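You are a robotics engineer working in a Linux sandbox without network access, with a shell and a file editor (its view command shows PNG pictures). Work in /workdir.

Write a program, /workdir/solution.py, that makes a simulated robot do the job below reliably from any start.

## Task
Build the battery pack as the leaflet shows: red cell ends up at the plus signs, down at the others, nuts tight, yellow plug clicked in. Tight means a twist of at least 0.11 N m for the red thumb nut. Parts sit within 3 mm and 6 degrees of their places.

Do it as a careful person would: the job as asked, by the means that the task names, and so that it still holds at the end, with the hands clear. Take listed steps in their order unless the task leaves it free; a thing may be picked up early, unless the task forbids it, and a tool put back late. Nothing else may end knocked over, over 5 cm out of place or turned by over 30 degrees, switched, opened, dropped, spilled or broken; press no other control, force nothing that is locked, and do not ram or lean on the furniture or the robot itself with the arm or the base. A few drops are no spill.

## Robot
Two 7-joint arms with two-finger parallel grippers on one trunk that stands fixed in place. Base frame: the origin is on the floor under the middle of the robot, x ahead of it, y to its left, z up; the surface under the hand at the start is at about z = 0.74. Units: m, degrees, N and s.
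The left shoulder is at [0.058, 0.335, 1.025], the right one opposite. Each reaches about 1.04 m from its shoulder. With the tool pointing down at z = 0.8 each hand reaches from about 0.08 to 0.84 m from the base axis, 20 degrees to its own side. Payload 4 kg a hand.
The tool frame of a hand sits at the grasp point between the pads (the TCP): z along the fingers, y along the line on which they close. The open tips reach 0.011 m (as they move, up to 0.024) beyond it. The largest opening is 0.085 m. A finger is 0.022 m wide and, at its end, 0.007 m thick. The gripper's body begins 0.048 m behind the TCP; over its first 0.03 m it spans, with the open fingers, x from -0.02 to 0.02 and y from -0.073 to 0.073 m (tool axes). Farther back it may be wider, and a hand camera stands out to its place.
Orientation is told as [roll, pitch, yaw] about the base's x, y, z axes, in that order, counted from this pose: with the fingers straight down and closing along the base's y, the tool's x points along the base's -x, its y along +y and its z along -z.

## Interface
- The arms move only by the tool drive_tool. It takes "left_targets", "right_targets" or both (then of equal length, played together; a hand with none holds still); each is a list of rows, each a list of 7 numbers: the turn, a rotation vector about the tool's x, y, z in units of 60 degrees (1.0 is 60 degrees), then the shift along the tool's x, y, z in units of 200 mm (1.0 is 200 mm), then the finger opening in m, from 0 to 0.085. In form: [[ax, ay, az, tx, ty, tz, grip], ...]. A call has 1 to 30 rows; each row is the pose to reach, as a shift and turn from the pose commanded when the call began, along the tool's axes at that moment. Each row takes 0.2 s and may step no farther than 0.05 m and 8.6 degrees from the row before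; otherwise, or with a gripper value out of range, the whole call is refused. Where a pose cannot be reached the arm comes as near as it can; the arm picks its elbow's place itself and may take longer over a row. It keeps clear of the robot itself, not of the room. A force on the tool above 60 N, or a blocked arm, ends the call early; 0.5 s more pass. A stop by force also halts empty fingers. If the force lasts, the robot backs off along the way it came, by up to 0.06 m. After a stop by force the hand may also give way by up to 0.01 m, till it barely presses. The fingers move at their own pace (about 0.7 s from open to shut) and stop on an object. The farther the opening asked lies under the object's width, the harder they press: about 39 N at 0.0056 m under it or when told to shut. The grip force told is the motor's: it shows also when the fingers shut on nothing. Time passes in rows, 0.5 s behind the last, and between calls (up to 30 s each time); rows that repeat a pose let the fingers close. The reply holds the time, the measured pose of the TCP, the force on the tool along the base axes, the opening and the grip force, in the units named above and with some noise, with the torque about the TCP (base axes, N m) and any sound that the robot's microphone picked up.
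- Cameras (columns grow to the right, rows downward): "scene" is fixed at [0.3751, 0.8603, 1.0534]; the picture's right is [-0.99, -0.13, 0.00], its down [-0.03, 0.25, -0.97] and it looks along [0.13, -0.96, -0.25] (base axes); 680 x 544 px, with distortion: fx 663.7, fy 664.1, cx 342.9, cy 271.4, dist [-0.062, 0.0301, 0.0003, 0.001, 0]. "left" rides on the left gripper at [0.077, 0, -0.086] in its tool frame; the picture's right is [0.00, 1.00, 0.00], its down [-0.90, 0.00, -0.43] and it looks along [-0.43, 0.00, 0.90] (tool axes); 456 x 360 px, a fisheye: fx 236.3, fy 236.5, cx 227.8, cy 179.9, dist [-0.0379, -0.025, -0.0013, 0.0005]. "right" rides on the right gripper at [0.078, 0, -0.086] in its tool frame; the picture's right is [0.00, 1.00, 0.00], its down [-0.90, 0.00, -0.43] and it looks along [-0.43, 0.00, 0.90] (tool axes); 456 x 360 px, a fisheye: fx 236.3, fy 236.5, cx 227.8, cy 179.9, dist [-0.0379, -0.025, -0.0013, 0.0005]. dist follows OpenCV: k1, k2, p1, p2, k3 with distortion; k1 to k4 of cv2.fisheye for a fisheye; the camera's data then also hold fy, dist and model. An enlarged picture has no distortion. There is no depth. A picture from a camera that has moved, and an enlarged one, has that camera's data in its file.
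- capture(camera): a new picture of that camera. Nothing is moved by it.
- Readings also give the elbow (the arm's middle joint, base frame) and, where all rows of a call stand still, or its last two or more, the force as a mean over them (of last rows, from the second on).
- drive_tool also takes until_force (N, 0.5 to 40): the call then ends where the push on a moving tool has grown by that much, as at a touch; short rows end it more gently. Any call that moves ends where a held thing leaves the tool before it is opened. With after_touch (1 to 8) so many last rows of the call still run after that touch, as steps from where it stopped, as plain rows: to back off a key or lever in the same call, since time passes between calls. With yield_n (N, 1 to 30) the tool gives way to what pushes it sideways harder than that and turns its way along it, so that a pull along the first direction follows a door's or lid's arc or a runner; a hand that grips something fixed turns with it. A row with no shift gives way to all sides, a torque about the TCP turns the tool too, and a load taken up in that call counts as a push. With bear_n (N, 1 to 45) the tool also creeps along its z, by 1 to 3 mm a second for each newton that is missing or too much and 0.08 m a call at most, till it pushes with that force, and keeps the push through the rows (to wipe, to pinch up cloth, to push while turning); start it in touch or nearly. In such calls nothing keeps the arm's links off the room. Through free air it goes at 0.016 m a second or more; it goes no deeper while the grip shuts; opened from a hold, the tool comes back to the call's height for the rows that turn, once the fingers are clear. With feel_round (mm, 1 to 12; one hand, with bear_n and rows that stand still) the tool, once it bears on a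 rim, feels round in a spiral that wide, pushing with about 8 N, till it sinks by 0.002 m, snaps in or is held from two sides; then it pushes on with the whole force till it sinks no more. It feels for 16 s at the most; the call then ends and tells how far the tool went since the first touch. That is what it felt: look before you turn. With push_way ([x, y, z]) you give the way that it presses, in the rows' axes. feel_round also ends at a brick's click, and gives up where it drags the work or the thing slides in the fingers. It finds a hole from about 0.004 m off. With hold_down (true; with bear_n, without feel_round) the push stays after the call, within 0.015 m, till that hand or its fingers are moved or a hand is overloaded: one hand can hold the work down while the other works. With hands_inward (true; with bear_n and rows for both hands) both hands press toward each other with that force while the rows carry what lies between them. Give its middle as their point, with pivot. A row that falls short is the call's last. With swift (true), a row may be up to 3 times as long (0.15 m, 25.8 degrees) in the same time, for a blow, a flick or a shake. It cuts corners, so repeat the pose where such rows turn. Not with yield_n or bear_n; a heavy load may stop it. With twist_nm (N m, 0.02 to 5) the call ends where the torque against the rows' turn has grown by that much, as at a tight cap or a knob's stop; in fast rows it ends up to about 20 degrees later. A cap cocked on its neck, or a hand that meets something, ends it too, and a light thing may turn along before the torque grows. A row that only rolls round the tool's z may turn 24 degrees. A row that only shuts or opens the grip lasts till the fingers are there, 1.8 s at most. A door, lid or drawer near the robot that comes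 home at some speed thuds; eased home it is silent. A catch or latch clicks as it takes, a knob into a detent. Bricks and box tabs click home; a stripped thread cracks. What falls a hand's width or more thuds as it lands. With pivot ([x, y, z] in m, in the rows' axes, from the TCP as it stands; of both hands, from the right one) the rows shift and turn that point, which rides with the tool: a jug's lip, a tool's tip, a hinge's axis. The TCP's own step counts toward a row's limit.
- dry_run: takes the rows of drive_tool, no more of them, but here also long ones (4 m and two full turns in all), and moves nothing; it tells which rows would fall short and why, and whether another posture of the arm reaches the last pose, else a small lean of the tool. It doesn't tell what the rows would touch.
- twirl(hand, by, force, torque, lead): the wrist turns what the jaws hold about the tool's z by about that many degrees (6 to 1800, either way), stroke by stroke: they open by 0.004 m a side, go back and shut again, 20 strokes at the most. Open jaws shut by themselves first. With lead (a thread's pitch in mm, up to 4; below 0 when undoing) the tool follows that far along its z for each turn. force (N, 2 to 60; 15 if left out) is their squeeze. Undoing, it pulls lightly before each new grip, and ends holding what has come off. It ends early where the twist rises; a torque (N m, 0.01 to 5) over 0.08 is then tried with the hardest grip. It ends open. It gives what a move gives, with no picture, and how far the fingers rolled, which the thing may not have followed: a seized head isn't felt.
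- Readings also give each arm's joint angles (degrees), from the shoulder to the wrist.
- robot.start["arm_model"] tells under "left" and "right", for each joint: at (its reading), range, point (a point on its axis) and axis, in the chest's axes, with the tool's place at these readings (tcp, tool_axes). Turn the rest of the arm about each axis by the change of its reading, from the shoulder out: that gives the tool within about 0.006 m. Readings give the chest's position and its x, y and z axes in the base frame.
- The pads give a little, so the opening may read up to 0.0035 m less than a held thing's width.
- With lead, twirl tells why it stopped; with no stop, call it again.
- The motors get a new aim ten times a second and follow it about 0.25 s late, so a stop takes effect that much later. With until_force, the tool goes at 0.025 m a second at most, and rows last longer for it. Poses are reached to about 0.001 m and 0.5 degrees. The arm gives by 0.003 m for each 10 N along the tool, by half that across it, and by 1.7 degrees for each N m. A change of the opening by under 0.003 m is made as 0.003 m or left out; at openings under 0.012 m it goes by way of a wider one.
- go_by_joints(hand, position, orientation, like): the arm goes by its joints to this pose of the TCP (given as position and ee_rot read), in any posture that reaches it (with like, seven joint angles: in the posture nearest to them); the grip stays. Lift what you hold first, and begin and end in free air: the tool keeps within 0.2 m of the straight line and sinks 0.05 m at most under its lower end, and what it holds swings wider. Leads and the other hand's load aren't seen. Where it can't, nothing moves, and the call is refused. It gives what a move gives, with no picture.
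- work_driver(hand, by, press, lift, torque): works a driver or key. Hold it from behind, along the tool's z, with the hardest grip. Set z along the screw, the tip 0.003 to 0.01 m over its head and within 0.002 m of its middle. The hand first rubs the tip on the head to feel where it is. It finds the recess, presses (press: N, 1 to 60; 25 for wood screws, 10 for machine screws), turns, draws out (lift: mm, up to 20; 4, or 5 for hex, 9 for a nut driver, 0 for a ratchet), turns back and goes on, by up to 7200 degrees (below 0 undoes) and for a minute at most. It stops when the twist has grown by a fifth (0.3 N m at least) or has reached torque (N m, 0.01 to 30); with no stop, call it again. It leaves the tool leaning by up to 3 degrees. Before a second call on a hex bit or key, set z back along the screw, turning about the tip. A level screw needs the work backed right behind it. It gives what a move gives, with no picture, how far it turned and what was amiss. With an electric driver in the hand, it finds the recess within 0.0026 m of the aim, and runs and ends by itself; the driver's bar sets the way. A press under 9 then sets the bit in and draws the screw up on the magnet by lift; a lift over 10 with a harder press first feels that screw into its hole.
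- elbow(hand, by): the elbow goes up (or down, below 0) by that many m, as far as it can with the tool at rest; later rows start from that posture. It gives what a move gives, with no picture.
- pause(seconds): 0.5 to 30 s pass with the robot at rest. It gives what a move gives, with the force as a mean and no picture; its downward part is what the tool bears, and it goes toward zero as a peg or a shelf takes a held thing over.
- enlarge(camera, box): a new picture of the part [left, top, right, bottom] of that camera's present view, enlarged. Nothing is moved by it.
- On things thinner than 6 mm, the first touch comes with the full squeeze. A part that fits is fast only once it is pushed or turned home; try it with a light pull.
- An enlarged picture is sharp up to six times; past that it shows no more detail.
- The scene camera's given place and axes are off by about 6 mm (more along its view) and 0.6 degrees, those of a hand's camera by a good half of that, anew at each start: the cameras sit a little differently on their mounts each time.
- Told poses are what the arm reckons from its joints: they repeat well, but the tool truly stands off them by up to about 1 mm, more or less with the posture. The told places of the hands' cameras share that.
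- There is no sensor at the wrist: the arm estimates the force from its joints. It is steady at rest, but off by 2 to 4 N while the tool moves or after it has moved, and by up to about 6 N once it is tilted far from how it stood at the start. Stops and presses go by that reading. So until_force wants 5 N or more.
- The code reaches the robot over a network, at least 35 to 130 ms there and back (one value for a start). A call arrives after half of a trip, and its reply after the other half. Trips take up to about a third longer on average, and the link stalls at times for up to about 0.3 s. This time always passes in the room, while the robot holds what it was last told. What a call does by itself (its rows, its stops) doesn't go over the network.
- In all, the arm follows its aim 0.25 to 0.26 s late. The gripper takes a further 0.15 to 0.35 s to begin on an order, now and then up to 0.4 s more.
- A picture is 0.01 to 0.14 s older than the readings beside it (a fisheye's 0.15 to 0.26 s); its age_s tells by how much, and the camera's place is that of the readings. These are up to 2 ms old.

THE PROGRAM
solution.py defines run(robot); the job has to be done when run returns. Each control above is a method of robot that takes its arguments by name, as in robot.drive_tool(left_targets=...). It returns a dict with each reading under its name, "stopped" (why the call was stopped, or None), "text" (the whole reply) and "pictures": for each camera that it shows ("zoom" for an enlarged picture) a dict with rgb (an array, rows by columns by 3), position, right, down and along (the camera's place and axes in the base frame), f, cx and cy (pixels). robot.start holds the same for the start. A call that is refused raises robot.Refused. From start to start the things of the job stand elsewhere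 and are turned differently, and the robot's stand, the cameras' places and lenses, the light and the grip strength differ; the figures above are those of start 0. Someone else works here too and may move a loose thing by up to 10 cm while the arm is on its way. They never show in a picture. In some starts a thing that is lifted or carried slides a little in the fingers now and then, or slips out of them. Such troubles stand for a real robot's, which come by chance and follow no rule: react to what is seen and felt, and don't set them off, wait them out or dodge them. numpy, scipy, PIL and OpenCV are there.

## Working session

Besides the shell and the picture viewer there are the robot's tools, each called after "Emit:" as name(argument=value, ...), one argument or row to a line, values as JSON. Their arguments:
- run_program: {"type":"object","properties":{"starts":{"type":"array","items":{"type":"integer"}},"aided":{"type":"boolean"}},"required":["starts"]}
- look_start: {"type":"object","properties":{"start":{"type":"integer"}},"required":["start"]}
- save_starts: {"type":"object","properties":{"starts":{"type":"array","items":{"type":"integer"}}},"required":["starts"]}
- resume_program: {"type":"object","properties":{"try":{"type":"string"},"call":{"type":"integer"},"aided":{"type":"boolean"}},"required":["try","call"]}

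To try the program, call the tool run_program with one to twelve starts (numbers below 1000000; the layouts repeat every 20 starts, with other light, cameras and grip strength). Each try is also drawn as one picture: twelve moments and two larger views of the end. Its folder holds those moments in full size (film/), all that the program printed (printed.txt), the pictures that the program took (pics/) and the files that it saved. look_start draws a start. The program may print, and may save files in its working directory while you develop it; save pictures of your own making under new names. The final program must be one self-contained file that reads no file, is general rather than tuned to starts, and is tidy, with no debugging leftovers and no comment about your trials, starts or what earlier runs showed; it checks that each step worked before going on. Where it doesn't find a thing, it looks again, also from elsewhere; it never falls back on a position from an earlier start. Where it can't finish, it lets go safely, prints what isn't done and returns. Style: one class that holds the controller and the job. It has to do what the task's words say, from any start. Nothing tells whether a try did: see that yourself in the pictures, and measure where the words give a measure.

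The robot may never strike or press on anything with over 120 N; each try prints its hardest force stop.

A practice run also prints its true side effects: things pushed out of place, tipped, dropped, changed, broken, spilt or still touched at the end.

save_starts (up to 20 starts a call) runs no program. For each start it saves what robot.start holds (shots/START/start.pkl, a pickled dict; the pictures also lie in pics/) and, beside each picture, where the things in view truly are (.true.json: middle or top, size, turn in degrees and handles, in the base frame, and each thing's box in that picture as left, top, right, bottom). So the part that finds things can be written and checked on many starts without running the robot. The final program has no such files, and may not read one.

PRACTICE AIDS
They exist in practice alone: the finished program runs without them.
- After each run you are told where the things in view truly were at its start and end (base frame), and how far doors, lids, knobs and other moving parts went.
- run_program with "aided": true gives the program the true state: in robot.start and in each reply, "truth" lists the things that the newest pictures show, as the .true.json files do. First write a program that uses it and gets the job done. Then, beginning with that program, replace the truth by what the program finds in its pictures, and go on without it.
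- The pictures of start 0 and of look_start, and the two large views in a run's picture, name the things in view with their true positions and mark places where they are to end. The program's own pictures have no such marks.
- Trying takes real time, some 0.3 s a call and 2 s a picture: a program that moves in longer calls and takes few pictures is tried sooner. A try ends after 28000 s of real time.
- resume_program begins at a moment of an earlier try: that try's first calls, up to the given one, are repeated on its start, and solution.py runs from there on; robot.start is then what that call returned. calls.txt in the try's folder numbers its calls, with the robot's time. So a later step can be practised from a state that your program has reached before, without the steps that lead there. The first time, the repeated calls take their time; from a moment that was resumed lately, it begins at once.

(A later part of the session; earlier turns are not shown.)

```bash
cd /workdir && cat dev/p1_geo.py
```

```text
"""Builds the six-cell battery pack that the leaflet shows.

Both hand cameras are calibrated on the holder's contacts. Parts are found by colour in a plan
view of the bench, measured by fitting their outlines to enlarged pictures, and measured again in
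the hand just before they are set. Cells and plug lie flat: the left hand picks them up and passes
them to the right hand, which takes them by the end that is to be on top.

Poses are 4 x 4 matrices in metres. Shapes are given in millimetres. A part's x runs along it, its
y is the way it is gripped and its z points up while it lies on the bench. The holder's x runs
towards the socket and its y towards the leaflet, with the origin on the bench under the middle of
the row of pockets.
"""
from contextlib import suppress
from functools import lru_cache
from itertools import chain, product
from types import SimpleNamespace

import cv2
import numpy as np
from scipy.optimize import least_squares, minimize
from scipy.spatial.transform import Rotation

MM = 0.001
X, Y, Z = np.eye(3)


def turn(degrees):
    return Rotation.from_rotvec(np.array(degrees, float), degrees=True).as_matrix()


def rotation_of(axes):
    return Rotation.from_matrix(axes).as_rotvec(degrees=True)


def pose(position=(0, 0, 0), axes=None):
    result = np.eye(4)
    result[:3, 3] = position
    if axes is not None:
        result[:3, :3] = axes
    return result


def placed(x=0, y=0, z=0, yaw=0):
    return pose(MM * np.array([x, y, z]), turn(yaw * Z))


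def raised(frame, millimetres):
    return placed(z=millimetres) @ frame


def inverse(frame):
    return pose(-frame[:3, :3].T @ frame[:3, 3], frame[:3, :3].T)


def apply(frame, points):
    return np.asarray(points, float) @ frame[:3, :3].T + frame[:3, 3]


def heading(frame):
    return np.degrees(np.arctan2(frame[1, 0], frame[0, 0]))


def gap(first, second):
    """Distance in millimetres and angle in degrees between two poses."""
    change = inverse(first) @ second
    return np.linalg.norm(change[:3, 3]) / MM, np.linalg.norm(rotation_of(change[:3, :3]))


def between(first, second, share):
    change = inverse(first) @ second
    return first @ pose(share * change[:3, 3], turn(share * rotation_of(change[:3, :3])))


def ring(x, z, radius, count=72):
    angle = np.linspace(0, 2 * np.pi, count, endpoint=False)
    return MM * np.c_[x + radius * np.cos(angle), radius * np.sin(angle), np.full(count, z)]


def hoops(*sections):
    """Circles round the x axis, each given as (x, radius)."""
    return np.vstack([ring(0, x, radius)[:, ::-1] for x, radius in sections])


def slab(start, end, half_width, heights, corner):
    """Rectangles with rounded corners, one at each height."""
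    centres = product((start + corner, end - corner), (corner - half_width, half_width - corner), heights)
    return np.vstack([ring(x, z, corner, 24) + y * MM * Y for x, y, z in centres])


def rounded(points, radius):
    """Small balls round the points."""
    directions = np.array([way for way in product((-2, -1, 0, 1, 2), repeat=3) if 2 in np.abs(way)])
    return (points[:, None] + radius * MM * directions / np.linalg.norm(directions, axis=1)[:, None]).reshape(-1, 3)


def block(xs, ys, zs, spacing=1000):
    """A grid of points that fills a box."""
    ticks = [np.linspace(a, b, 1 + int(np.ceil(abs(b - a) / spacing))) for a, b in (xs, ys, zs)]
    return MM * np.array(list(product(*ticks)))


# The robot.
SIDES = {"left": 1, "right": -1}
OTHER = {"left": "right", "right": "left"}
DOWN = np.diag([-1.0, 1.0, -1.0])
SHOULDER = np.array([0.058, 0.335, 1.025])
UPPER_ARM, FOREARM, WRIST = 0.421, 0.314, 0.309
EASY_REACH, FULL_REACH, LEAST_REACH = 0.705, 0.73, 0.27
WIDEST, PLAY = 85, 10
PARKING, PARKED_TWIST, PARKED_JOINTS = np.array([0.38, 0.43, 1.0]), 120, [-35, 12, -25, 108, 5, 66, 68]
# Millimetres by which the arm gives for each newton that it pushes down.
GIVE = 0.5
FINGER_ROW, IMAGE_RADIUS = 222, 212

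# The holder and the leaflet.
BENCH_HEIGHT = 0.74
POCKETS = 26 * (np.arange(6) - 2.5)
CONTACT_HEIGHT, CONTACT_RADIUS, RIM_HEIGHT = 10, 5.1, 22
STUDS, STUD_TOP, THREAD_PITCH = (-92, 92), 82.5, 0.8
FRAME_SEAT, LINK_SEAT, COVER_SEAT, THREAD_START, NUT_SEAT = 44, 53, 58, 76.8, 72
SOCKET, SOCKET_TOP = 116, 22
# Parts are carried along a lane in front of the holder, at the lowest of these levels that is free.
LANE, LEVELS = -80, (38, 65, 95, 128)
LOOSE_THINGS = block((-360, 360), (-160, -30), (28, 28), 10)
HOLDER_SCORE = 1.0
HOLDER_POINTS = np.vstack([block((-146, 162), (-38, 38), (6, 6), 5), block((-104, 128), (-21, 21), (12, 12), 5),
                           block((-80, 123), (-16, 16), (RIM_HEIGHT, RIM_HEIGHT), 5)]
                          + [block((x - 2.5, x + 2.5), (-2.5, 2.5), (20, STUD_TOP), 6) for x in STUDS])
# The leaflet's usual distance from the holder, the middles of its drawings, and the space to keep out of.
LEAFLET_DISTANCE = 135
LEAFLET_DRAWINGS = np.array([(-104, 31, 61), (95, 22, 44)])
LEAFLET_POINTS = np.vstack([block((-222, 222), (-12, -12), (0, 275), 12)]
                           + [block((x, x), (0, 240), (0, 275), 14) for x in (-222, 222)])
LEAFLET_POINTS[:, 1] += 0.505 * LEAFLET_POINTS[:, 2]
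# A part that leans less than this many degrees counts as the right way up.
SLIGHT_TILT = 22
TIGHTENING_TORQUE = 0.18
# One number for each attempt at a part: how far to one side the cameras look for it from.
VARIATIONS = (0, 1, -1, 2, -2, 0.5, -0.5, 1.5, -1.5, 0)
# The places round a seat's middle at which a part is tried.
DIPS = [0.35 * np.sqrt(number) * np.array([np.cos(2.4 * number), np.sin(2.4 * number)]) for number in range(12)]

# Hue and its tolerance in degrees, and the least saturation.
HUES = {"red": (2, 11, 0.18), "orange": (20, 7, 0.18), "copper": (24, 14, 0.18), "wood": (31, 5, 0.18),
        "yellow": (43, 7, 0.18), "green": (125, 45, 0.15), "blue": (222, 30, 0.18)}
BENCH_BRIGHTNESS = 110
# The shares of an outline that make a fit fair, good and beyond doubt.
FAIR_FIT, GOOD_FIT, SURE_FIT = 0.5, 0.68, 0.8
# The slack of a fit that keeps a part's height and lean.
LEVEL_SLACK = (6, 6, 0.001, 0.001, 0.001, 6)
# How far a camera stands to one side of its aim, for each unit of its height.
STEEP, ASLANT = 0.15, 0.48
# Shifts and turns from a guess at which a fit is begun.
NUDGES = ((0, 0, 0), (0, 0, 4), (0, 0, -4), (0, 4, 0), (0, -4, 0), (5, 0, 0), (-5, 0, 0))

# A shape is a list of convex pieces: (points, what its edge looks like, the way it faces if it is flat).
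STUD_SHAPE = [(np.vstack([ring(x, 70.5, 2.5), ring(x, 81, 2.5), ring(x, STUD_TOP, 1.4)]), "bright", None)
              for x in STUDS]
SOCKET_SHAPE = [(slab(SOCKET - 6.85, SOCKET + 6.85, 10.85, (10, SOCKET_TOP), 0.1), "yellow", None)]


def part_kind(**facts):
    """What is known of a kind of part.

    side is the hand that looks for it first. colour, area (square mm), seen_at (height) and middle
    (along x) tell how it shows in a plan view, and doubts which turns that leaves open. repeats are
    the shifts along x after which most of its outline still fits. lies_at is the height of its origin,
    give or take rise. It counts as seen where the share least_fit of its outline fits. lane is where
    it is carried.

    stroke is how far it is lowered after it comes level with the pack, dip what is left of that when
    it is past the rim of its seat, and lag how far friction may hold it back there. pushes are the
    forces tried where it sticks, and thread is how far it is then screwed down. shows is what can
    still be seen of its shape once it is in its seat.

    rolls are the turns about x that leave it the same, and stances the other ways in which it can
    come to rest. face is a patch that looks plain only while it is the right way up. pinches give
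    the middle, closing line and width of the places by which it can be taken however it lies.
    """
    usual = {"middle": 0, "doubts": (0,), "repeats": (), "lies_at": 0, "rise": 1, "least_fit": FAIR_FIT, "long": False,
             "lane": LANE, "lag": 1.4, "pushes": (15, 22), "thread": 0, "shows": facts["shape"], "rolls": (0,),
             "face": None}
    return SimpleNamespace(**{**usual, **facts}, centre=MM * np.mean(facts["extent"], axis=1))


CELL_ENDS = [(hoops((21.7, 4.95)), "bare", X), (hoops((-21.1, 9.45)), "bare", -X)]
LINK_TOP = [(slab(-23.55, 23.55, 10.55, (6, 7), 10.5), "copper", None),
            (slab(-14, 14, 5.7, (7, 14.9), 0.8), "copper", None)]
PLUG_TOP = [(rounded(block((1.6, 18.4), (-8.4, 8.4), (-4.4, 4.4)), 1.6), "yellow", None),
            (rounded(ring(20.65, 0, 4.85, 24), 1.55), "red", None)]
NUT_HOLE = (ring(0, 13, 2.7), "dark", Z)
STUD_HOLES = [(ring(x, 14, 2.9), "any", Z) for x in STUDS]
BAR = {"side": "right", "seen_at": 12, "lane": -105, "long": True, "extent": ((-101, 101), (-18, 18), (0, 14)),
       "pinches": [((x, 0, 9), Y, 36) for x in (0, -30, 30, -60, 60)]}
PARTS = {
    "cell": part_kind(
        side="left", colour="green", area=(330, 1400), seen_at=19, middle=-5, doubts=(0, 180), lies_at=17, rise=4,
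        least_fit=0.4, stroke=12, dip=8, extent=((-22, 22), (-11.5, 11.5), (-11.5, 11.5)), shows=CELL_ENDS,
        shape=[(hoops((-21, 10.55), (-20.35, 11.2), (11, 11.2)), "green", None),
               (hoops((11, 11.2), (20.35, 11.2), (21, 10.55)), "red", None)] + CELL_ENDS,
        rolls=range(0, 360, 15), stances=(90 * Y, -90 * Y, 40 * Y, -40 * Y),
        pinches=[((0, 0, 0), turn(roll * X) @ Y, 22.8) for roll in range(0, 180, 30)] + [((0, 0, 0), X, 43)]),
    "frame": part_kind(
        **BAR, repeats=(26, 52, -26, -52), least_fit=0.64, stroke=STUD_TOP - FRAME_SEAT, dip=22.4, stances=(30 * X,),
        shape=STUD_HOLES + [(ring(x, 14, 12), "any", Z) for x in POCKETS] + [(slab(-101, 101, 18, [14], 4), "any", Z)]),
    "link": part_kind(
        side="right", colour="orange", area=(400, 1600), seen_at=8, stroke=6, dip=1.2,
        extent=((-23.5, 23.5), (-10.5, 10.5), (0, 15)), shows=LINK_TOP,
        shape=LINK_TOP + [(np.vstack([ring(x, 0, 8.5), ring(x, 1.7, 10.5), ring(x, 7, 10.5)]), "copper", None)
                          for x in (-13, 13)],
        stances=(118 * X, 90 * X), face=block((-12, 12), (-3.5, 3.5), (15, 15), 0.7),
        pinches=[((0, 0, 5), X, 47), ((0, 0, 5), Y, 21)]),
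    "cover": part_kind(
        **BAR, colour="blue", area=(3500, 13000), stroke=STUD_TOP - COVER_SEAT, dip=8.4, stances=(30 * X, 180 * X),
        shape=[(slab(-101, 101, 18, (11, 14), 4), "blue", None), (slab(-55, 55, 10, [14], 0.1), "bare", Z)]
        + STUD_HOLES),
    "nut": part_kind(
        side="left", colour="red", area=(100, 520), seen_at=8, stroke=STUD_TOP - THREAD_START, dip=1, pushes=(10, 12),
        thread=THREAD_START - NUT_SEAT, extent=((-8, 8), (-8, 8), (0, 13)),
        shows=[NUT_HOLE, (ring(0, 13, 8.06), "any", Z)],
        shape=[(np.vstack([ring(0, 3, 8), ring(0, 13, 8)]), "red", None), NUT_HOLE,
               (np.vstack([ring(0, 0, 5.2), ring(0, 3, 5.2)]), "red", None)],
        stances=(90 * X,), face=np.vstack([ring(0, 13, radius) for radius in (3.8, 4.4, 5, 5.6, 6.2)]),
        pinches=[((0, 0, 8), turn(yaw * Z) @ Y, 16) for yaw in range(0, 180, 30)] + [((0, 0, 6.5), Z, 13)]),
    "plug": part_kind(
        side="left", colour="yellow", area=(280, 1200), seen_at=6, middle=5, doubts=range(0, 360, 45), lies_at=6,
        rise=2, stroke=12, dip=6.8, lag=2.5, pushes=(25, 35, 45, 45), extent=((-12, 27), (-10, 10), (-6, 6)),
        shape=PLUG_TOP + [(np.vstack([block((-11.2, 0), (-8, 8), (-4, 4)),
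                                      block((-12, -12), (-7.2, 7.2), (-3.2, 3.2))]), "yellow", None)],
        shows=PLUG_TOP, rolls=(0, 180), stances=(90 * X, -90 * Y),
        pinches=[((10, 0, 0), Y, 20), ((10, 0, 0), Z, 12), ((6.5, 0, 0), X, 35.5)]),
}
CLUTTER_HEIGHTS = {"green": 24, "red": 13, "orange": 14, "blue": 14, "yellow": 12, "wood": 10}


def grip_from_above(width, height, floor, slides=(0,), yaws=(0, 180), leans=(0, 8, 16, 24, 32)):
    """The part's width, the heights of the pads' middle and of the lowest fingertip, and the choice
    of places along the part, of turns about the upright and of leans about the closing line."""
    return SimpleNamespace(width=width, height=height, floor=floor, slides=slides, yaws=yaws,
                           leans=sorted({side * lean for lean in leans for side in (-1, 1)}))


# The first grip of each part serves for assembly, the others only for moving it to a better spot.
BAR_GRIPS = [grip_from_above(36, 9, 4, (0, -25, 25)), grip_from_above(36, 11, 7, (0, -25, 25, -50, 50, -75, 75))]
GRIPS = {
    "cell": [grip_from_above(22.8, 0, -5.5, (-14.5,), (0,), (0, 8, 16))],
    "frame": BAR_GRIPS,
    "link": [grip_from_above(11.5, 11, 7.5, (0, -5, 5)), grip_from_above(28, 11, 7.5, yaws=(90, 270))],
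    "cover": BAR_GRIPS,
    "nut": [grip_from_above(16, 8, 3.5, yaws=range(0, 360, 30), leans=(0,)),
            grip_from_above(16, 8, 2, yaws=range(0, 360, 30), leans=(8, 16, 24)),
            grip_from_above(16, 10, 7, yaws=range(0, 360, 30), leans=(0,))],
    "plug": [grip_from_above(16, 0, -4, (-14.5,), (0,), (0, 8, 16)), grip_from_above(20, 0, -4, (10,)),
             grip_from_above(20, 3, 0.5, (10, 16, 22), leans=(0,)), grip_from_above(20, 3, 0, (10,), leans=(8, 16))],
}
# How the right hand takes the parts that the left hand passes to it, as if they stood upright.
UPRIGHT = pose(axes=turn(-90 * Y))
TAKING_GRIPS = {"cell": grip_from_above(22.8, 12, 3.5, yaws=(0,), leans=(0, 5, 10, 15, 20, 25)),
                "plug": grip_from_above(20, 13, 5, (0, -2), (0,), (0, 5, 10, 15))}
REVERSED = placed(yaw=180)
# The leans at which a fallen part is taken, and whether by the very ends of the pads.
PINCH_LEANS = ((0, False), (25, False), (-25, False), (40, False), (40, True), (55, False), (55, True))

# Where each hand looks for loose parts, in the holder's frame.
SURVEY_SPOTS = {"left": ((-290, -30), (-60, -10), (-450, 40)), "right": ((270, 20), (40, -10), (430, 60))}
# Where a part may be put down: in front of the holder and beside it.
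FREE_SPOTS = [(x, y) for x, y in product(range(-330, 331, 30), range(25, -136, -20)) if y < -60 or abs(x) > 200]
# Twist, place along and across the holder, camera height and lean of the views that calibrate a camera.
CALIBRATION_VIEWS = ((90, 0, 0, 300, 0), (90, -45, 0, 195, 0), (90, 45, 0, 195, 0), (90, 0, 0, 205, 20),
                     (180, 40, 0, 205, 0), (180, -40, 0, 205, 0), (180, 0, 0, 205, 20),
                     (270, 0, -35, 205, 0), (270, 0, 35, 205, 0))

# The plan view of the bench: its millimetres per pixel and its points in the holder's frame.
PLAN_STEP = 1.5
PLAN = MM * np.stack(np.meshgrid(np.arange(-620, 620, PLAN_STEP), np.arange(-300, 360, PLAN_STEP), 0), -1)[:, :, 0]


def fingertip(opening):
    """How many millimetres the fingertips reach beyond the TCP."""
    return 24 - 13 * (max(opening - 15, 0) / 70) ** 2.1


def hand_boxes(opening):
    """Boxes in the tool's frame that hold the fingers from tip to knuckle, the gripper, the wrist and the camera."""
    half, tip = opening / 2, fingertip(opening)
< truncated lines 286-372 >
...ss[0], across[1]))
        depths = {min(height - 1.5, depth) for depth in (9, 6, 3.5)} if abs(across[2]) < 0.35 else ()
        for depth, (lean, by_ends) in product(depths, PINCH_LEANS):
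            axes, cos, sin = tool_axes(twist, lean), np.cos(np.radians(lean)), abs(np.sin(np.radians(lean)))
            from_end = 1.5 if by_ends else depth / (sin + cos)
            from_side = min((depth - from_end * cos) / sin, 11) if lean else 11
            pad = MM * np.array([np.sign(lean) * (from_side - 11), 0, fingertip(width) - from_end])
            cost = 0.4 * abs(lean) + 4 * (10 - depth) + 2 * by_ends
            yield inverse(part) @ pose(centre - axes @ pad, axes), width, cost


def righted(kind, grasp, width):
    """The cost and the pose over the bench of a part that is put down as upright as a grasp allows.

    The closing line runs along y. A part that can't come upright yet is laid on its side.
    """
    options = []
    for lean in range(-32, 57, 4):
        part = pose(axes=tool_axes(0, lean) @ grasp[:3, :3].T)
        part = raised(part, -lowest(kind, part) / MM)
        fall = max(-apply(part @ grasp, hand_corners(width))[:, 2].min() / MM, 0)
        angle = tilt(kind, part)
        rests_at = 90 * round(angle / 90)
        options.append((rests_at + 2 * abs(angle - rests_at) + 3 * fall, raised(part, fall)))
    return min(options, key=lambda option: option[0])


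def twist_and_swing(tool, near):
    """A tool's turn about the upright, wound to within half a turn of near, and its level turn after that."""
    across = np.cross(-Z, tool[:3, 2])
    size = np.linalg.norm(across) + 1e-12
    swing = across / size * np.degrees(np.arctan2(size, -tool[2, 2]))
    twist = heading(turn(-swing) @ tool[:3, :3] @ DOWN)
    return near + (twist - near + 180) % 360 - 180, swing


def line(start, end, step, winding=0, turn_step=8):
    """Tool poses from start to end, a row apart. The twist changes by as near to winding as it can."""
    twist, swing = twist_and_swing(start, 0)
    end_twist, end_swing = twist_and_swing(end, twist + winding)
    angle = abs(end_twist - twist) + np.linalg.norm(end_swing - swing)
    shares = np.linspace(0, 1, 1 + int(np.ceil(max(gap(start, end)[0] / step, angle / turn_step, 0.1))))[1:]
    return [pose(start[:3, 3] + share * (end - start)[:3, 3],
                 turn(swing + share * (end_swing - swing)) @ tool_axes(twist + share * (end_twist - twist)))
            for share in shares]


def turned_about(frame, point, degrees):
    axes = turn(degrees)
    return pose(point - axes @ point, axes) @ frame


def arm_vector(hand, tool):
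    """From the shoulder to the wrist."""
    return tool[:3, 3] - WRIST * tool[:3, 2] - SHOULDER * [1, SIDES[hand], 1]


def stretch(hand, tool):
    return np.linalg.norm(arm_vector(hand, tool))


def wrist_bend(hand, tool):
    """The least angle between forearm and tool that any place of the elbow allows."""
    arm, reach = arm_vector(hand, tool), stretch(hand, tool)
    elbow = np.clip((FOREARM ** 2 + reach ** 2 - UPPER_ARM ** 2) / (2 * FOREARM * reach), -1, 1)
    return np.degrees(np.arccos(arm @ tool[:3, 2] / reach) - np.arccos(elbow))


def middle_twist(hand, tool):
    """The twist at which the last joint is in the middle of its range."""
    arm = arm_vector(hand, tool)
    return np.degrees(np.arctan2(arm[1], arm[0])) + 165 * SIDES[hand]


def within_reach(hand, tool, reach=EASY_REACH, about=None):
    """The tool pose, leaned outwards about a point as far as the arm needs to reach it."""
    about = tool[:3, 3] if about is None else about
    axis = np.cross(arm_vector(hand, tool), Z)
    for lean in np.arange(0, 50, 0.5):
        leaned = turned_about(tool, about, lean * axis / np.linalg.norm(axis))
        if stretch(hand, leaned) <= reach:
            break
    return leaned


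def told_pose(picture):
    return pose(picture["position"], np.array([picture[axis] for axis in ("right", "down", "along")]).T)


def project(view, points):
    local = apply(inverse(view["pose"]), points)
    radius = np.hypot(local[..., 0], local[..., 1]) + 1e-12
    if view.get("model") == "fisheye":
        angle = np.minimum(np.arctan2(radius, local[..., 2]), 1.4)
        scale = angle * np.polyval([*view["dist"][::-1], 1], angle ** 2) / radius
    else:
        scale = 1 / np.maximum(local[..., 2], 1e-3)
    return local[..., :2] * scale[..., None] * [view["f"], view.get("fy", view["f"])] + [view["cx"], view["cy"]]


def sample(image, pixels):
    pixels = pixels.astype(np.float32)
    return cv2.remap(image, pixels[..., 0], pixels[..., 1], cv2.INTER_LINEAR, borderMode=cv2.BORDER_REPLICATE)


def likeness(rgb, colour):
    """How much each pixel has the colour, from 0 to 1."""
    hsv = cv2.cvtColor(rgb.astype(np.float32), cv2.COLOR_RGB2HSV)
    hue, tolerance, least = HUES[colour]
    off = np.abs((hsv[..., 0] - hue + 180) % 360 - 180)
    saturation = hsv[..., 1] * hsv[..., 2] / (hsv[..., 2] + 10)
    return np.clip(2.5 - 2 * off / tolerance, 0, 1) * np.clip((saturation - least) / 0.17, 0, 1)


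def finger_mask(view, hands):
    """Where a picture shows fingers or the shade right beside them. hands lists tool poses and openings."""
    mask = np.zeros(view["rgb"].shape[:2], np.uint8)
    for tool, opening in hands:
        for box in hand_boxes(opening - 1)[:4]:
            corners = apply(tool, block(*box))
            if apply(inverse(view["pose"]), corners)[:, 2].min() > 30 * MM:
                cv2.fillConvexPoly(mask, cv2.convexHull(np.round(project(view, corners)).astype(np.int32)), 255)
    return mask


def outline(view, shape, frame):
    """Points on the visible edges of a shape, with their outward directions in the picture, piece by piece."""
    eye = apply(inverse(frame), view["pose"][:3, 3])
    pieces = []
    for cloud, look, facing in shape:
        sight = eye - cloud.mean(0)
        if facing is None or facing @ sight > 0.4 * np.linalg.norm(sight):
            pixels = project(view, apply(frame, cloud)).astype(np.float32)
            order = cv2.convexHull(pixels, returnPoints=False)[:, 0]
            pieces.append(SimpleNamespace(corners=cloud[order], hull=pixels[order], look=look,
                                          solid=facing is None, distance=np.linalg.norm(sight),
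                                          extent=np.c_[cloud.min(0), cloud.max(0)] / MM))
    for piece in pieces:
        steps = np.roll(piece.hull, -1, 0) - piece.hull
        lengths = np.linalg.norm(steps, axis=1) + 1e-9
        ends = np.cumsum(lengths)
        along = np.linspace(0, ends[-1], int(np.clip(ends[-1] / 4, 24, 300)), endpoint=False)
        side = np.searchsorted(ends, along, side="right")
        share = (1 - (ends[side] - along) / lengths[side])[:, None]
        points = piece.corners[side] + share * (np.roll(piece.corners, -1, 0) - piece.corners)[side]
        spots = project(view, apply(frame, points))
        keep = np.all((spots > 4) & (spots < np.array(view["rgb"].shape[1::-1]) - 5), axis=1)
        keep &= sample(view["fingers"], spots[None])[0] == 0
        for other in pieces:
            if other is not piece and piece.solid and other.solid:
                keep &= distances(points, np.eye(4), other.extent) > -0.3
                if other.look == piece.look or other.distance < piece.distance:
                    keep &= [cv2.pointPolygonTest(other.hull, tuple(spot), True) < 1 for spot in spots.tolist()]
        if keep.any():
            yield points[keep], (steps[side, ::-1] * [1, -1] / lengths[side, None])[keep], piece.look


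def find_edges(view, pixels, normals, look, reach):
    """The edge of the given look within reach of each pixel along its normal, and whether there is one."""
    offsets = np.arange(-reach - 4, reach + 5)
    lines = pixels[:, None] + offsets[None, :, None] * normals[:, None]
    sideways = normals[:, None, ::-1] * [1, -1]
    profile = np.mean([sample(view["smooth"], lines + k * sideways) for k in (-1.5, 0, 1.5)], axis=0)
    if look == "bright":
        profile = np.minimum(profile, BENCH_BRIGHTNESS)
    slope = np.linalg.norm(np.gradient(profile, axis=1), axis=2)
    score = slope[:, 4:-4]
    score = np.sqrt(score) * (score >= slope[:, 3:-5]) * (score >= slope[:, 5:-3]) * (score > 1.2)
    if look in ("dark", "bright"):
        light = profile.sum(2)
        score *= (light[:, 2:-6] > light[:, 6:-2]) == (look == "bright")
    elif look != "any":
        if look == "bare":
            inside = 1 - sum(likeness(profile, colour) for colour in ("red", "green", "blue"))
        else:
            inside = likeness(profile, look)
        score *= np.clip(inside[:, 1:-7] - inside[:, 7:-1] - 0.3, 0, None)
    score *= np.exp(-0.5 * (offsets[4:-4] / reach) ** 2)
    rows, best = np.arange(len(pixels)), score.argmax(1) + 4
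    before, peak, after = slope[rows, best - 1], slope[rows, best], slope[rows, best + 1]
    fraction = np.clip(0.5 * (before - after) / np.minimum(before - 2 * peak + after, -1e-6), -0.5, 0.5)
    return pixels + (offsets[best] + fraction)[:, None] * normals, score.max(1) > 0


def fit(views, shape, start, slack, axes=np.eye(3), reaches=(24, 16, 8, 4, 3)):
    """The pose near start at which a shape fits the pictures, and the share of its outline that fits.

    slack gives the likely shifts (mm) and turns (degrees) from start, along and about the axes.
    """
    def moved(change):
        return pose(start[:3, 3] + axes @ change[:3] * MM, turn(axes @ change[3:]) @ start[:3, :3])

    def errors(change):
        frame = moved(change)
        return np.concatenate([np.zeros(0)] + [((project(view, apply(frame, points)) - edges) * normals).sum(1)
                                               for view, points, normals, edges in matches])

    change, stiffness = np.zeros(6), 1 / np.array(slack, float) ** 2
    for reach in reaches:
        matches, total, frame = [], 0, moved(change)
        for view in views:
            for points, normals, look in outline(view, shape, frame):
                edges, found = find_edges(view, project(view, apply(frame, points)), normals, look, reach)
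                matches.append((view, points[found], normals[found], edges[found]))
                total += len(points)
        error = errors(change)
        if len(error) < 10:
            return start, 0.0
        slopes = np.array([errors(change + 0.01 * unit) - error for unit in np.eye(6)]).T / 0.01
        for _ in range(4):
            weights = 300 / max(len(error), 40) / (1 + (error / max(0.7, reach / 4)) ** 2)
            change = change - np.linalg.solve(slopes.T * weights @ slopes + np.diag(stiffness),
                                              slopes.T * weights @ error + stiffness * change)
            error = errors(change)
    return moved(change), np.sum(np.abs(error) < 1.3) / total


def best_fit(views, shape, starts, slack, axes=np.eye(3), reaches=(24, 16, 8, 4, 3)):
    """The best of the fits from several starts. The search ends at one that leaves no doubt."""
    best = None, -1
    for start in starts:
        best = max(best, fit(views, shape, start, slack, axes, reaches), key=lambda result: result[1])
        if best[1] > SURE_FIT:
            break
    return best


def shows_face(views, kind, part):
    """Whether a part that seems upright by its outline has the plain top that it should have."""
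    face = PARTS[kind].face
    if face is None:
        return True
    reds = [sample(view["smooth"], project(view, apply(part, face))[None])[0, :, 0] for view in views]
    return np.mean([np.percentile(red, 4) / np.median(red) for red in reds]) > 0.84


def blobs(mask):
    """The patches of a plan-view mask, each as its points in millimetres and its own mask."""
    count, labels, stats, _ = cv2.connectedComponentsWithStats(mask.astype(np.uint8))
    for label in range(1, count):
        if stats[label, cv2.CC_STAT_AREA] * PLAN_STEP ** 2 > 60:
            own = labels == label
            yield PLAN[own][:, :2] / MM, own


def grown(mask, millimetres):
    size = 2 * round(millimetres / PLAN_STEP) + 1
    return cv2.dilate(mask.astype(np.uint8), cv2.getStructuringElement(cv2.MORPH_ELLIPSE, (size, size))) > 0


def long_way(points):
    """The direction in degrees in which points spread most."""
    direction = np.linalg.eigh(np.cov(points.T))[1][:, 1]
    return np.degrees(np.arctan2(direction[1], direction[0]))


def best_match(layers, yaws, score):
    """Slides and turns a pattern over plan-view layers; gives its best place in the plan and its score.

    score(mean) rates the pattern, where mean(layer, points) is a layer's mean at the pattern's points.
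    """
    def mean(name, points):
        kernel = np.zeros((101, 101), np.float32)
        cells = np.round(apply(placed(yaw=yaw), points)[:, :2] / (2 * PLAN_STEP * MM)).astype(int) + 50
        np.add.at(kernel, (cells[:, 1], cells[:, 0]), 1 / len(cells))
        return cv2.filter2D(small[name], -1, kernel)

    small = {name: cv2.GaussianBlur(layer.astype(np.float32), (0, 0), 0.8)[::2, ::2] for name, layer in layers.items()}
    best = (None, -np.inf)
    for yaw in yaws:
        scores = score(mean)
        row, column = np.unravel_index(scores.argmax(), scores.shape)
        if scores[row, column] > best[1]:
            best = pose(PLAN[2 * row, 2 * column], turn(yaw * Z)), scores[row, column]
    return best


def match_holder(rgb, seen):
    """The holder in a plan view: a dark bar on a bright plate, with the yellow socket at its end."""
    def score(mean):
        contrast = mean("light", plate) - mean("light", bar)
        return (contrast + 2 * mean("yellow", socket) - 4 * mean("blue", bar)) * (mean("seen", bar) > 0.95)

    bar, socket = block((-100, 100), (-12, 12), (0, 0), 3), block((110, 126), (-10, 10), (0, 0), 3)
    plate = np.vstack([block((-135, 135), (25 * side, 31 * side), (0, 0), 3) for side in (-1, 1)]
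                      + [block((-135, -113), (-22, 22), (0, 0), 3)])
    layers = {"light": np.log(rgb.mean(2) + 8), "seen": seen, "yellow": likeness(rgb, "yellow"),
              "blue": likeness(rgb, "blue")}
    return best_match(layers, range(-20, 21, 2), score)


def match_frame(rgb, seen):
    """The frame in a plan view: a colourless bar that is darker than the bench on all four sides."""
    def score(mean):
        sides = [mean("light", block((-95, 95), (y, 1.2 * y), (0, 0), 3)) for y in (-27, 27)]
        ends = [mean("light", block((x, 1.06 * x), (-15, 15), (0, 0), 3)) for x in (-109, 109)]
        around = (np.minimum(*sides) + np.minimum(*ends)) / 2
        return np.minimum(around, np.minimum(*sides)) - mean("light", bar) - mean("coloured", bar)

    bar = block((-99, 99), (-16, 16), (0, 0), 3)
    coloured = np.max([likeness(rgb, colour) for colour in HUES], axis=0)
    light = np.log(np.clip(np.where(seen & (coloured < 0.5), rgb.mean(2), BENCH_BRIGHTNESS), 45, BENCH_BRIGHTNESS))
    return best_match({"light": light, "coloured": coloured}, range(0, 180, 4), score)
```

```bash
cd /workdir && sed -n 284,375p dev/p1_geo.py
```

```text
    """Boxes in the tool's frame that hold the fingers from tip to knuckle, the gripper, the wrist and the camera."""
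    half, tip = opening / 2, fingertip(opening)
    sided = [(11, half, half + 8, tip - 13, tip), (12, half, half + 16, tip - 40, tip - 13),
             (20, 5, half + 33, -78, tip - 40), (12, 40, 63 + half / 4, -78, -45)]
    boxes = [((-x, x), span, (top, bottom)) for x, a, b, top, bottom in sided for span in ((-b, -a), (a, b))]
    return boxes + [((-20, 20), (-45, 45), (-78, -48)), ((-44, 44), (-44, 44), (-310, -78)),
                    ((55, 100), (-20, 20), (-110, -66))]


@lru_cache
def hand_corners(opening):
    return np.vstack([block(*box) for box in hand_boxes(opening)])


def distances(points, frame, extent):
    """Distances in millimetres from points to a box; negative inside it."""
    low, high = np.array(extent).T
    local = apply(inverse(frame), points) / MM
    beyond = np.maximum(low - local, local - high)
    return np.linalg.norm(np.maximum(beyond, 0), axis=1) + np.minimum(beyond.max(1), 0)


def clearance(points, tool, opening):
    """Millimetres between the hand and the nearest of the points, as far as they are close."""
    near = points[distances(points, tool, ((-44, 100), (-90, 90), (-310, 24))) < 10]
    return min(distances(near, tool, box).min(initial=10) for box in hand_boxes(opening))


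def beside(points, kind, part):
    """Level distances in millimetres from points to the ground that a part covers."""
    level = pose(part[:3, 3], turn(heading(part) * Z))
    corners = apply(inverse(level) @ part, block(*PARTS[kind].extent)) / MM
    return distances(points, level, np.c_[corners.min(0) - 999 * Z, corners.max(0) + 999 * Z])


def lowest(kind, part):
    spec = PARTS[kind]
    solid = block(*spec.extent) if spec.long else np.vstack([piece[0] for piece in spec.shape])
    return apply(part, solid)[:, 2].min()


def tilt(kind, part):
    """By how many degrees a part is off the right way up."""
    rolls = np.radians(PARTS[kind].rolls)
    return np.degrees(np.arccos(np.clip(np.max(part[2, 2] * np.cos(rolls) - part[2, 1] * np.sin(rolls)), -1, 1)))


def levelled(kind, part):
    """A part's pose with its best side up, and without the slight tilts that fingers straighten out."""
    if tilt(kind, part) > SLIGHT_TILT:
        return max((part @ pose(axes=turn(roll * X)) for roll in PARTS[kind].rolls), key=lambda part: part[2, 2])
    pitch = np.degrees(np.arcsin(-part[2, 0]))
    return pose(part[:3, 3], turn(heading(part) * Z) @ turn(pitch * (abs(pitch) > 7) * Y))


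def at_rest(kind, part, floor):
    """The pose into which a part would settle from a pose, on a level floor at a height."""
    def leaned(lean):
        return turned_about(part, apply(part, PARTS[kind].centre), np.r_[lean, 0])

    lean = minimize(lambda lean: -lowest(kind, leaned(lean)) / MM, (0, 0), method="Nelder-Mead",
                    options={"initial_simplex": [(0, 0), (3, 0), (0, 3)], "xatol": 0.1, "fatol": 0.01}).x
    return raised(leaned(lean), (floor - lowest(kind, leaned(lean))) / MM)


def tool_axes(twist, lean=0):
    """Tool axes from a lean about the closing line, which lifts the camera, and then a turn about the upright."""
    return turn(twist * Z) @ turn(lean * Y) @ DOWN


def grasps(grips, stance=np.eye(4)):
    """Tool poses in a part's frame, with widths and costs, for grips that are meant for it in a stance."""
    for grip in grips:
        for slide, yaw, lean in product(grip.slides, grip.yaws, grip.leans):
            axes, cos, sin = tool_axes(yaw, lean), np.cos(np.radians(lean)), abs(np.sin(np.radians(lean)))
            back = fingertip(grip.width) + (grip.floor - grip.height + 11 * sin) / cos
            grasp = pose(MM * (slide * X + grip.height * Z - back * axes[:, 2]), axes)
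            yield stance @ grasp, grip.width, 0.6 * abs(lean) + 0.1 * abs(slide)


def pinches(kind, part):
    """Like grasps, for a part however it lies.

    A leaning hand takes it with the corners of the pads, or with their very ends, which leaves more
    room under the fingers once they lean the other way.
    """
    for (middle, way, width), side in product(PARTS[kind].pinches, (1, -1)):
        centre, across = apply(part, MM * np.array(middle)), side * part[:3, :3] @ way
        height, twist = (centre[2] - lowest(kind, part)) / MM, np.degrees(np.arctan2(-across[0], across[1]))
        depths = {min(height - 1.5, depth) for depth in (9, 6, 3.5)} if abs(across[2]) < 0.35 else ()
        for depth, (lean, by_ends) in product(depths, PINCH_LEANS):
            axes, cos, sin = tool_axes(twist, lean), np.cos(np.radians(lean)), abs(np.sin(np.radians(lean)))
```

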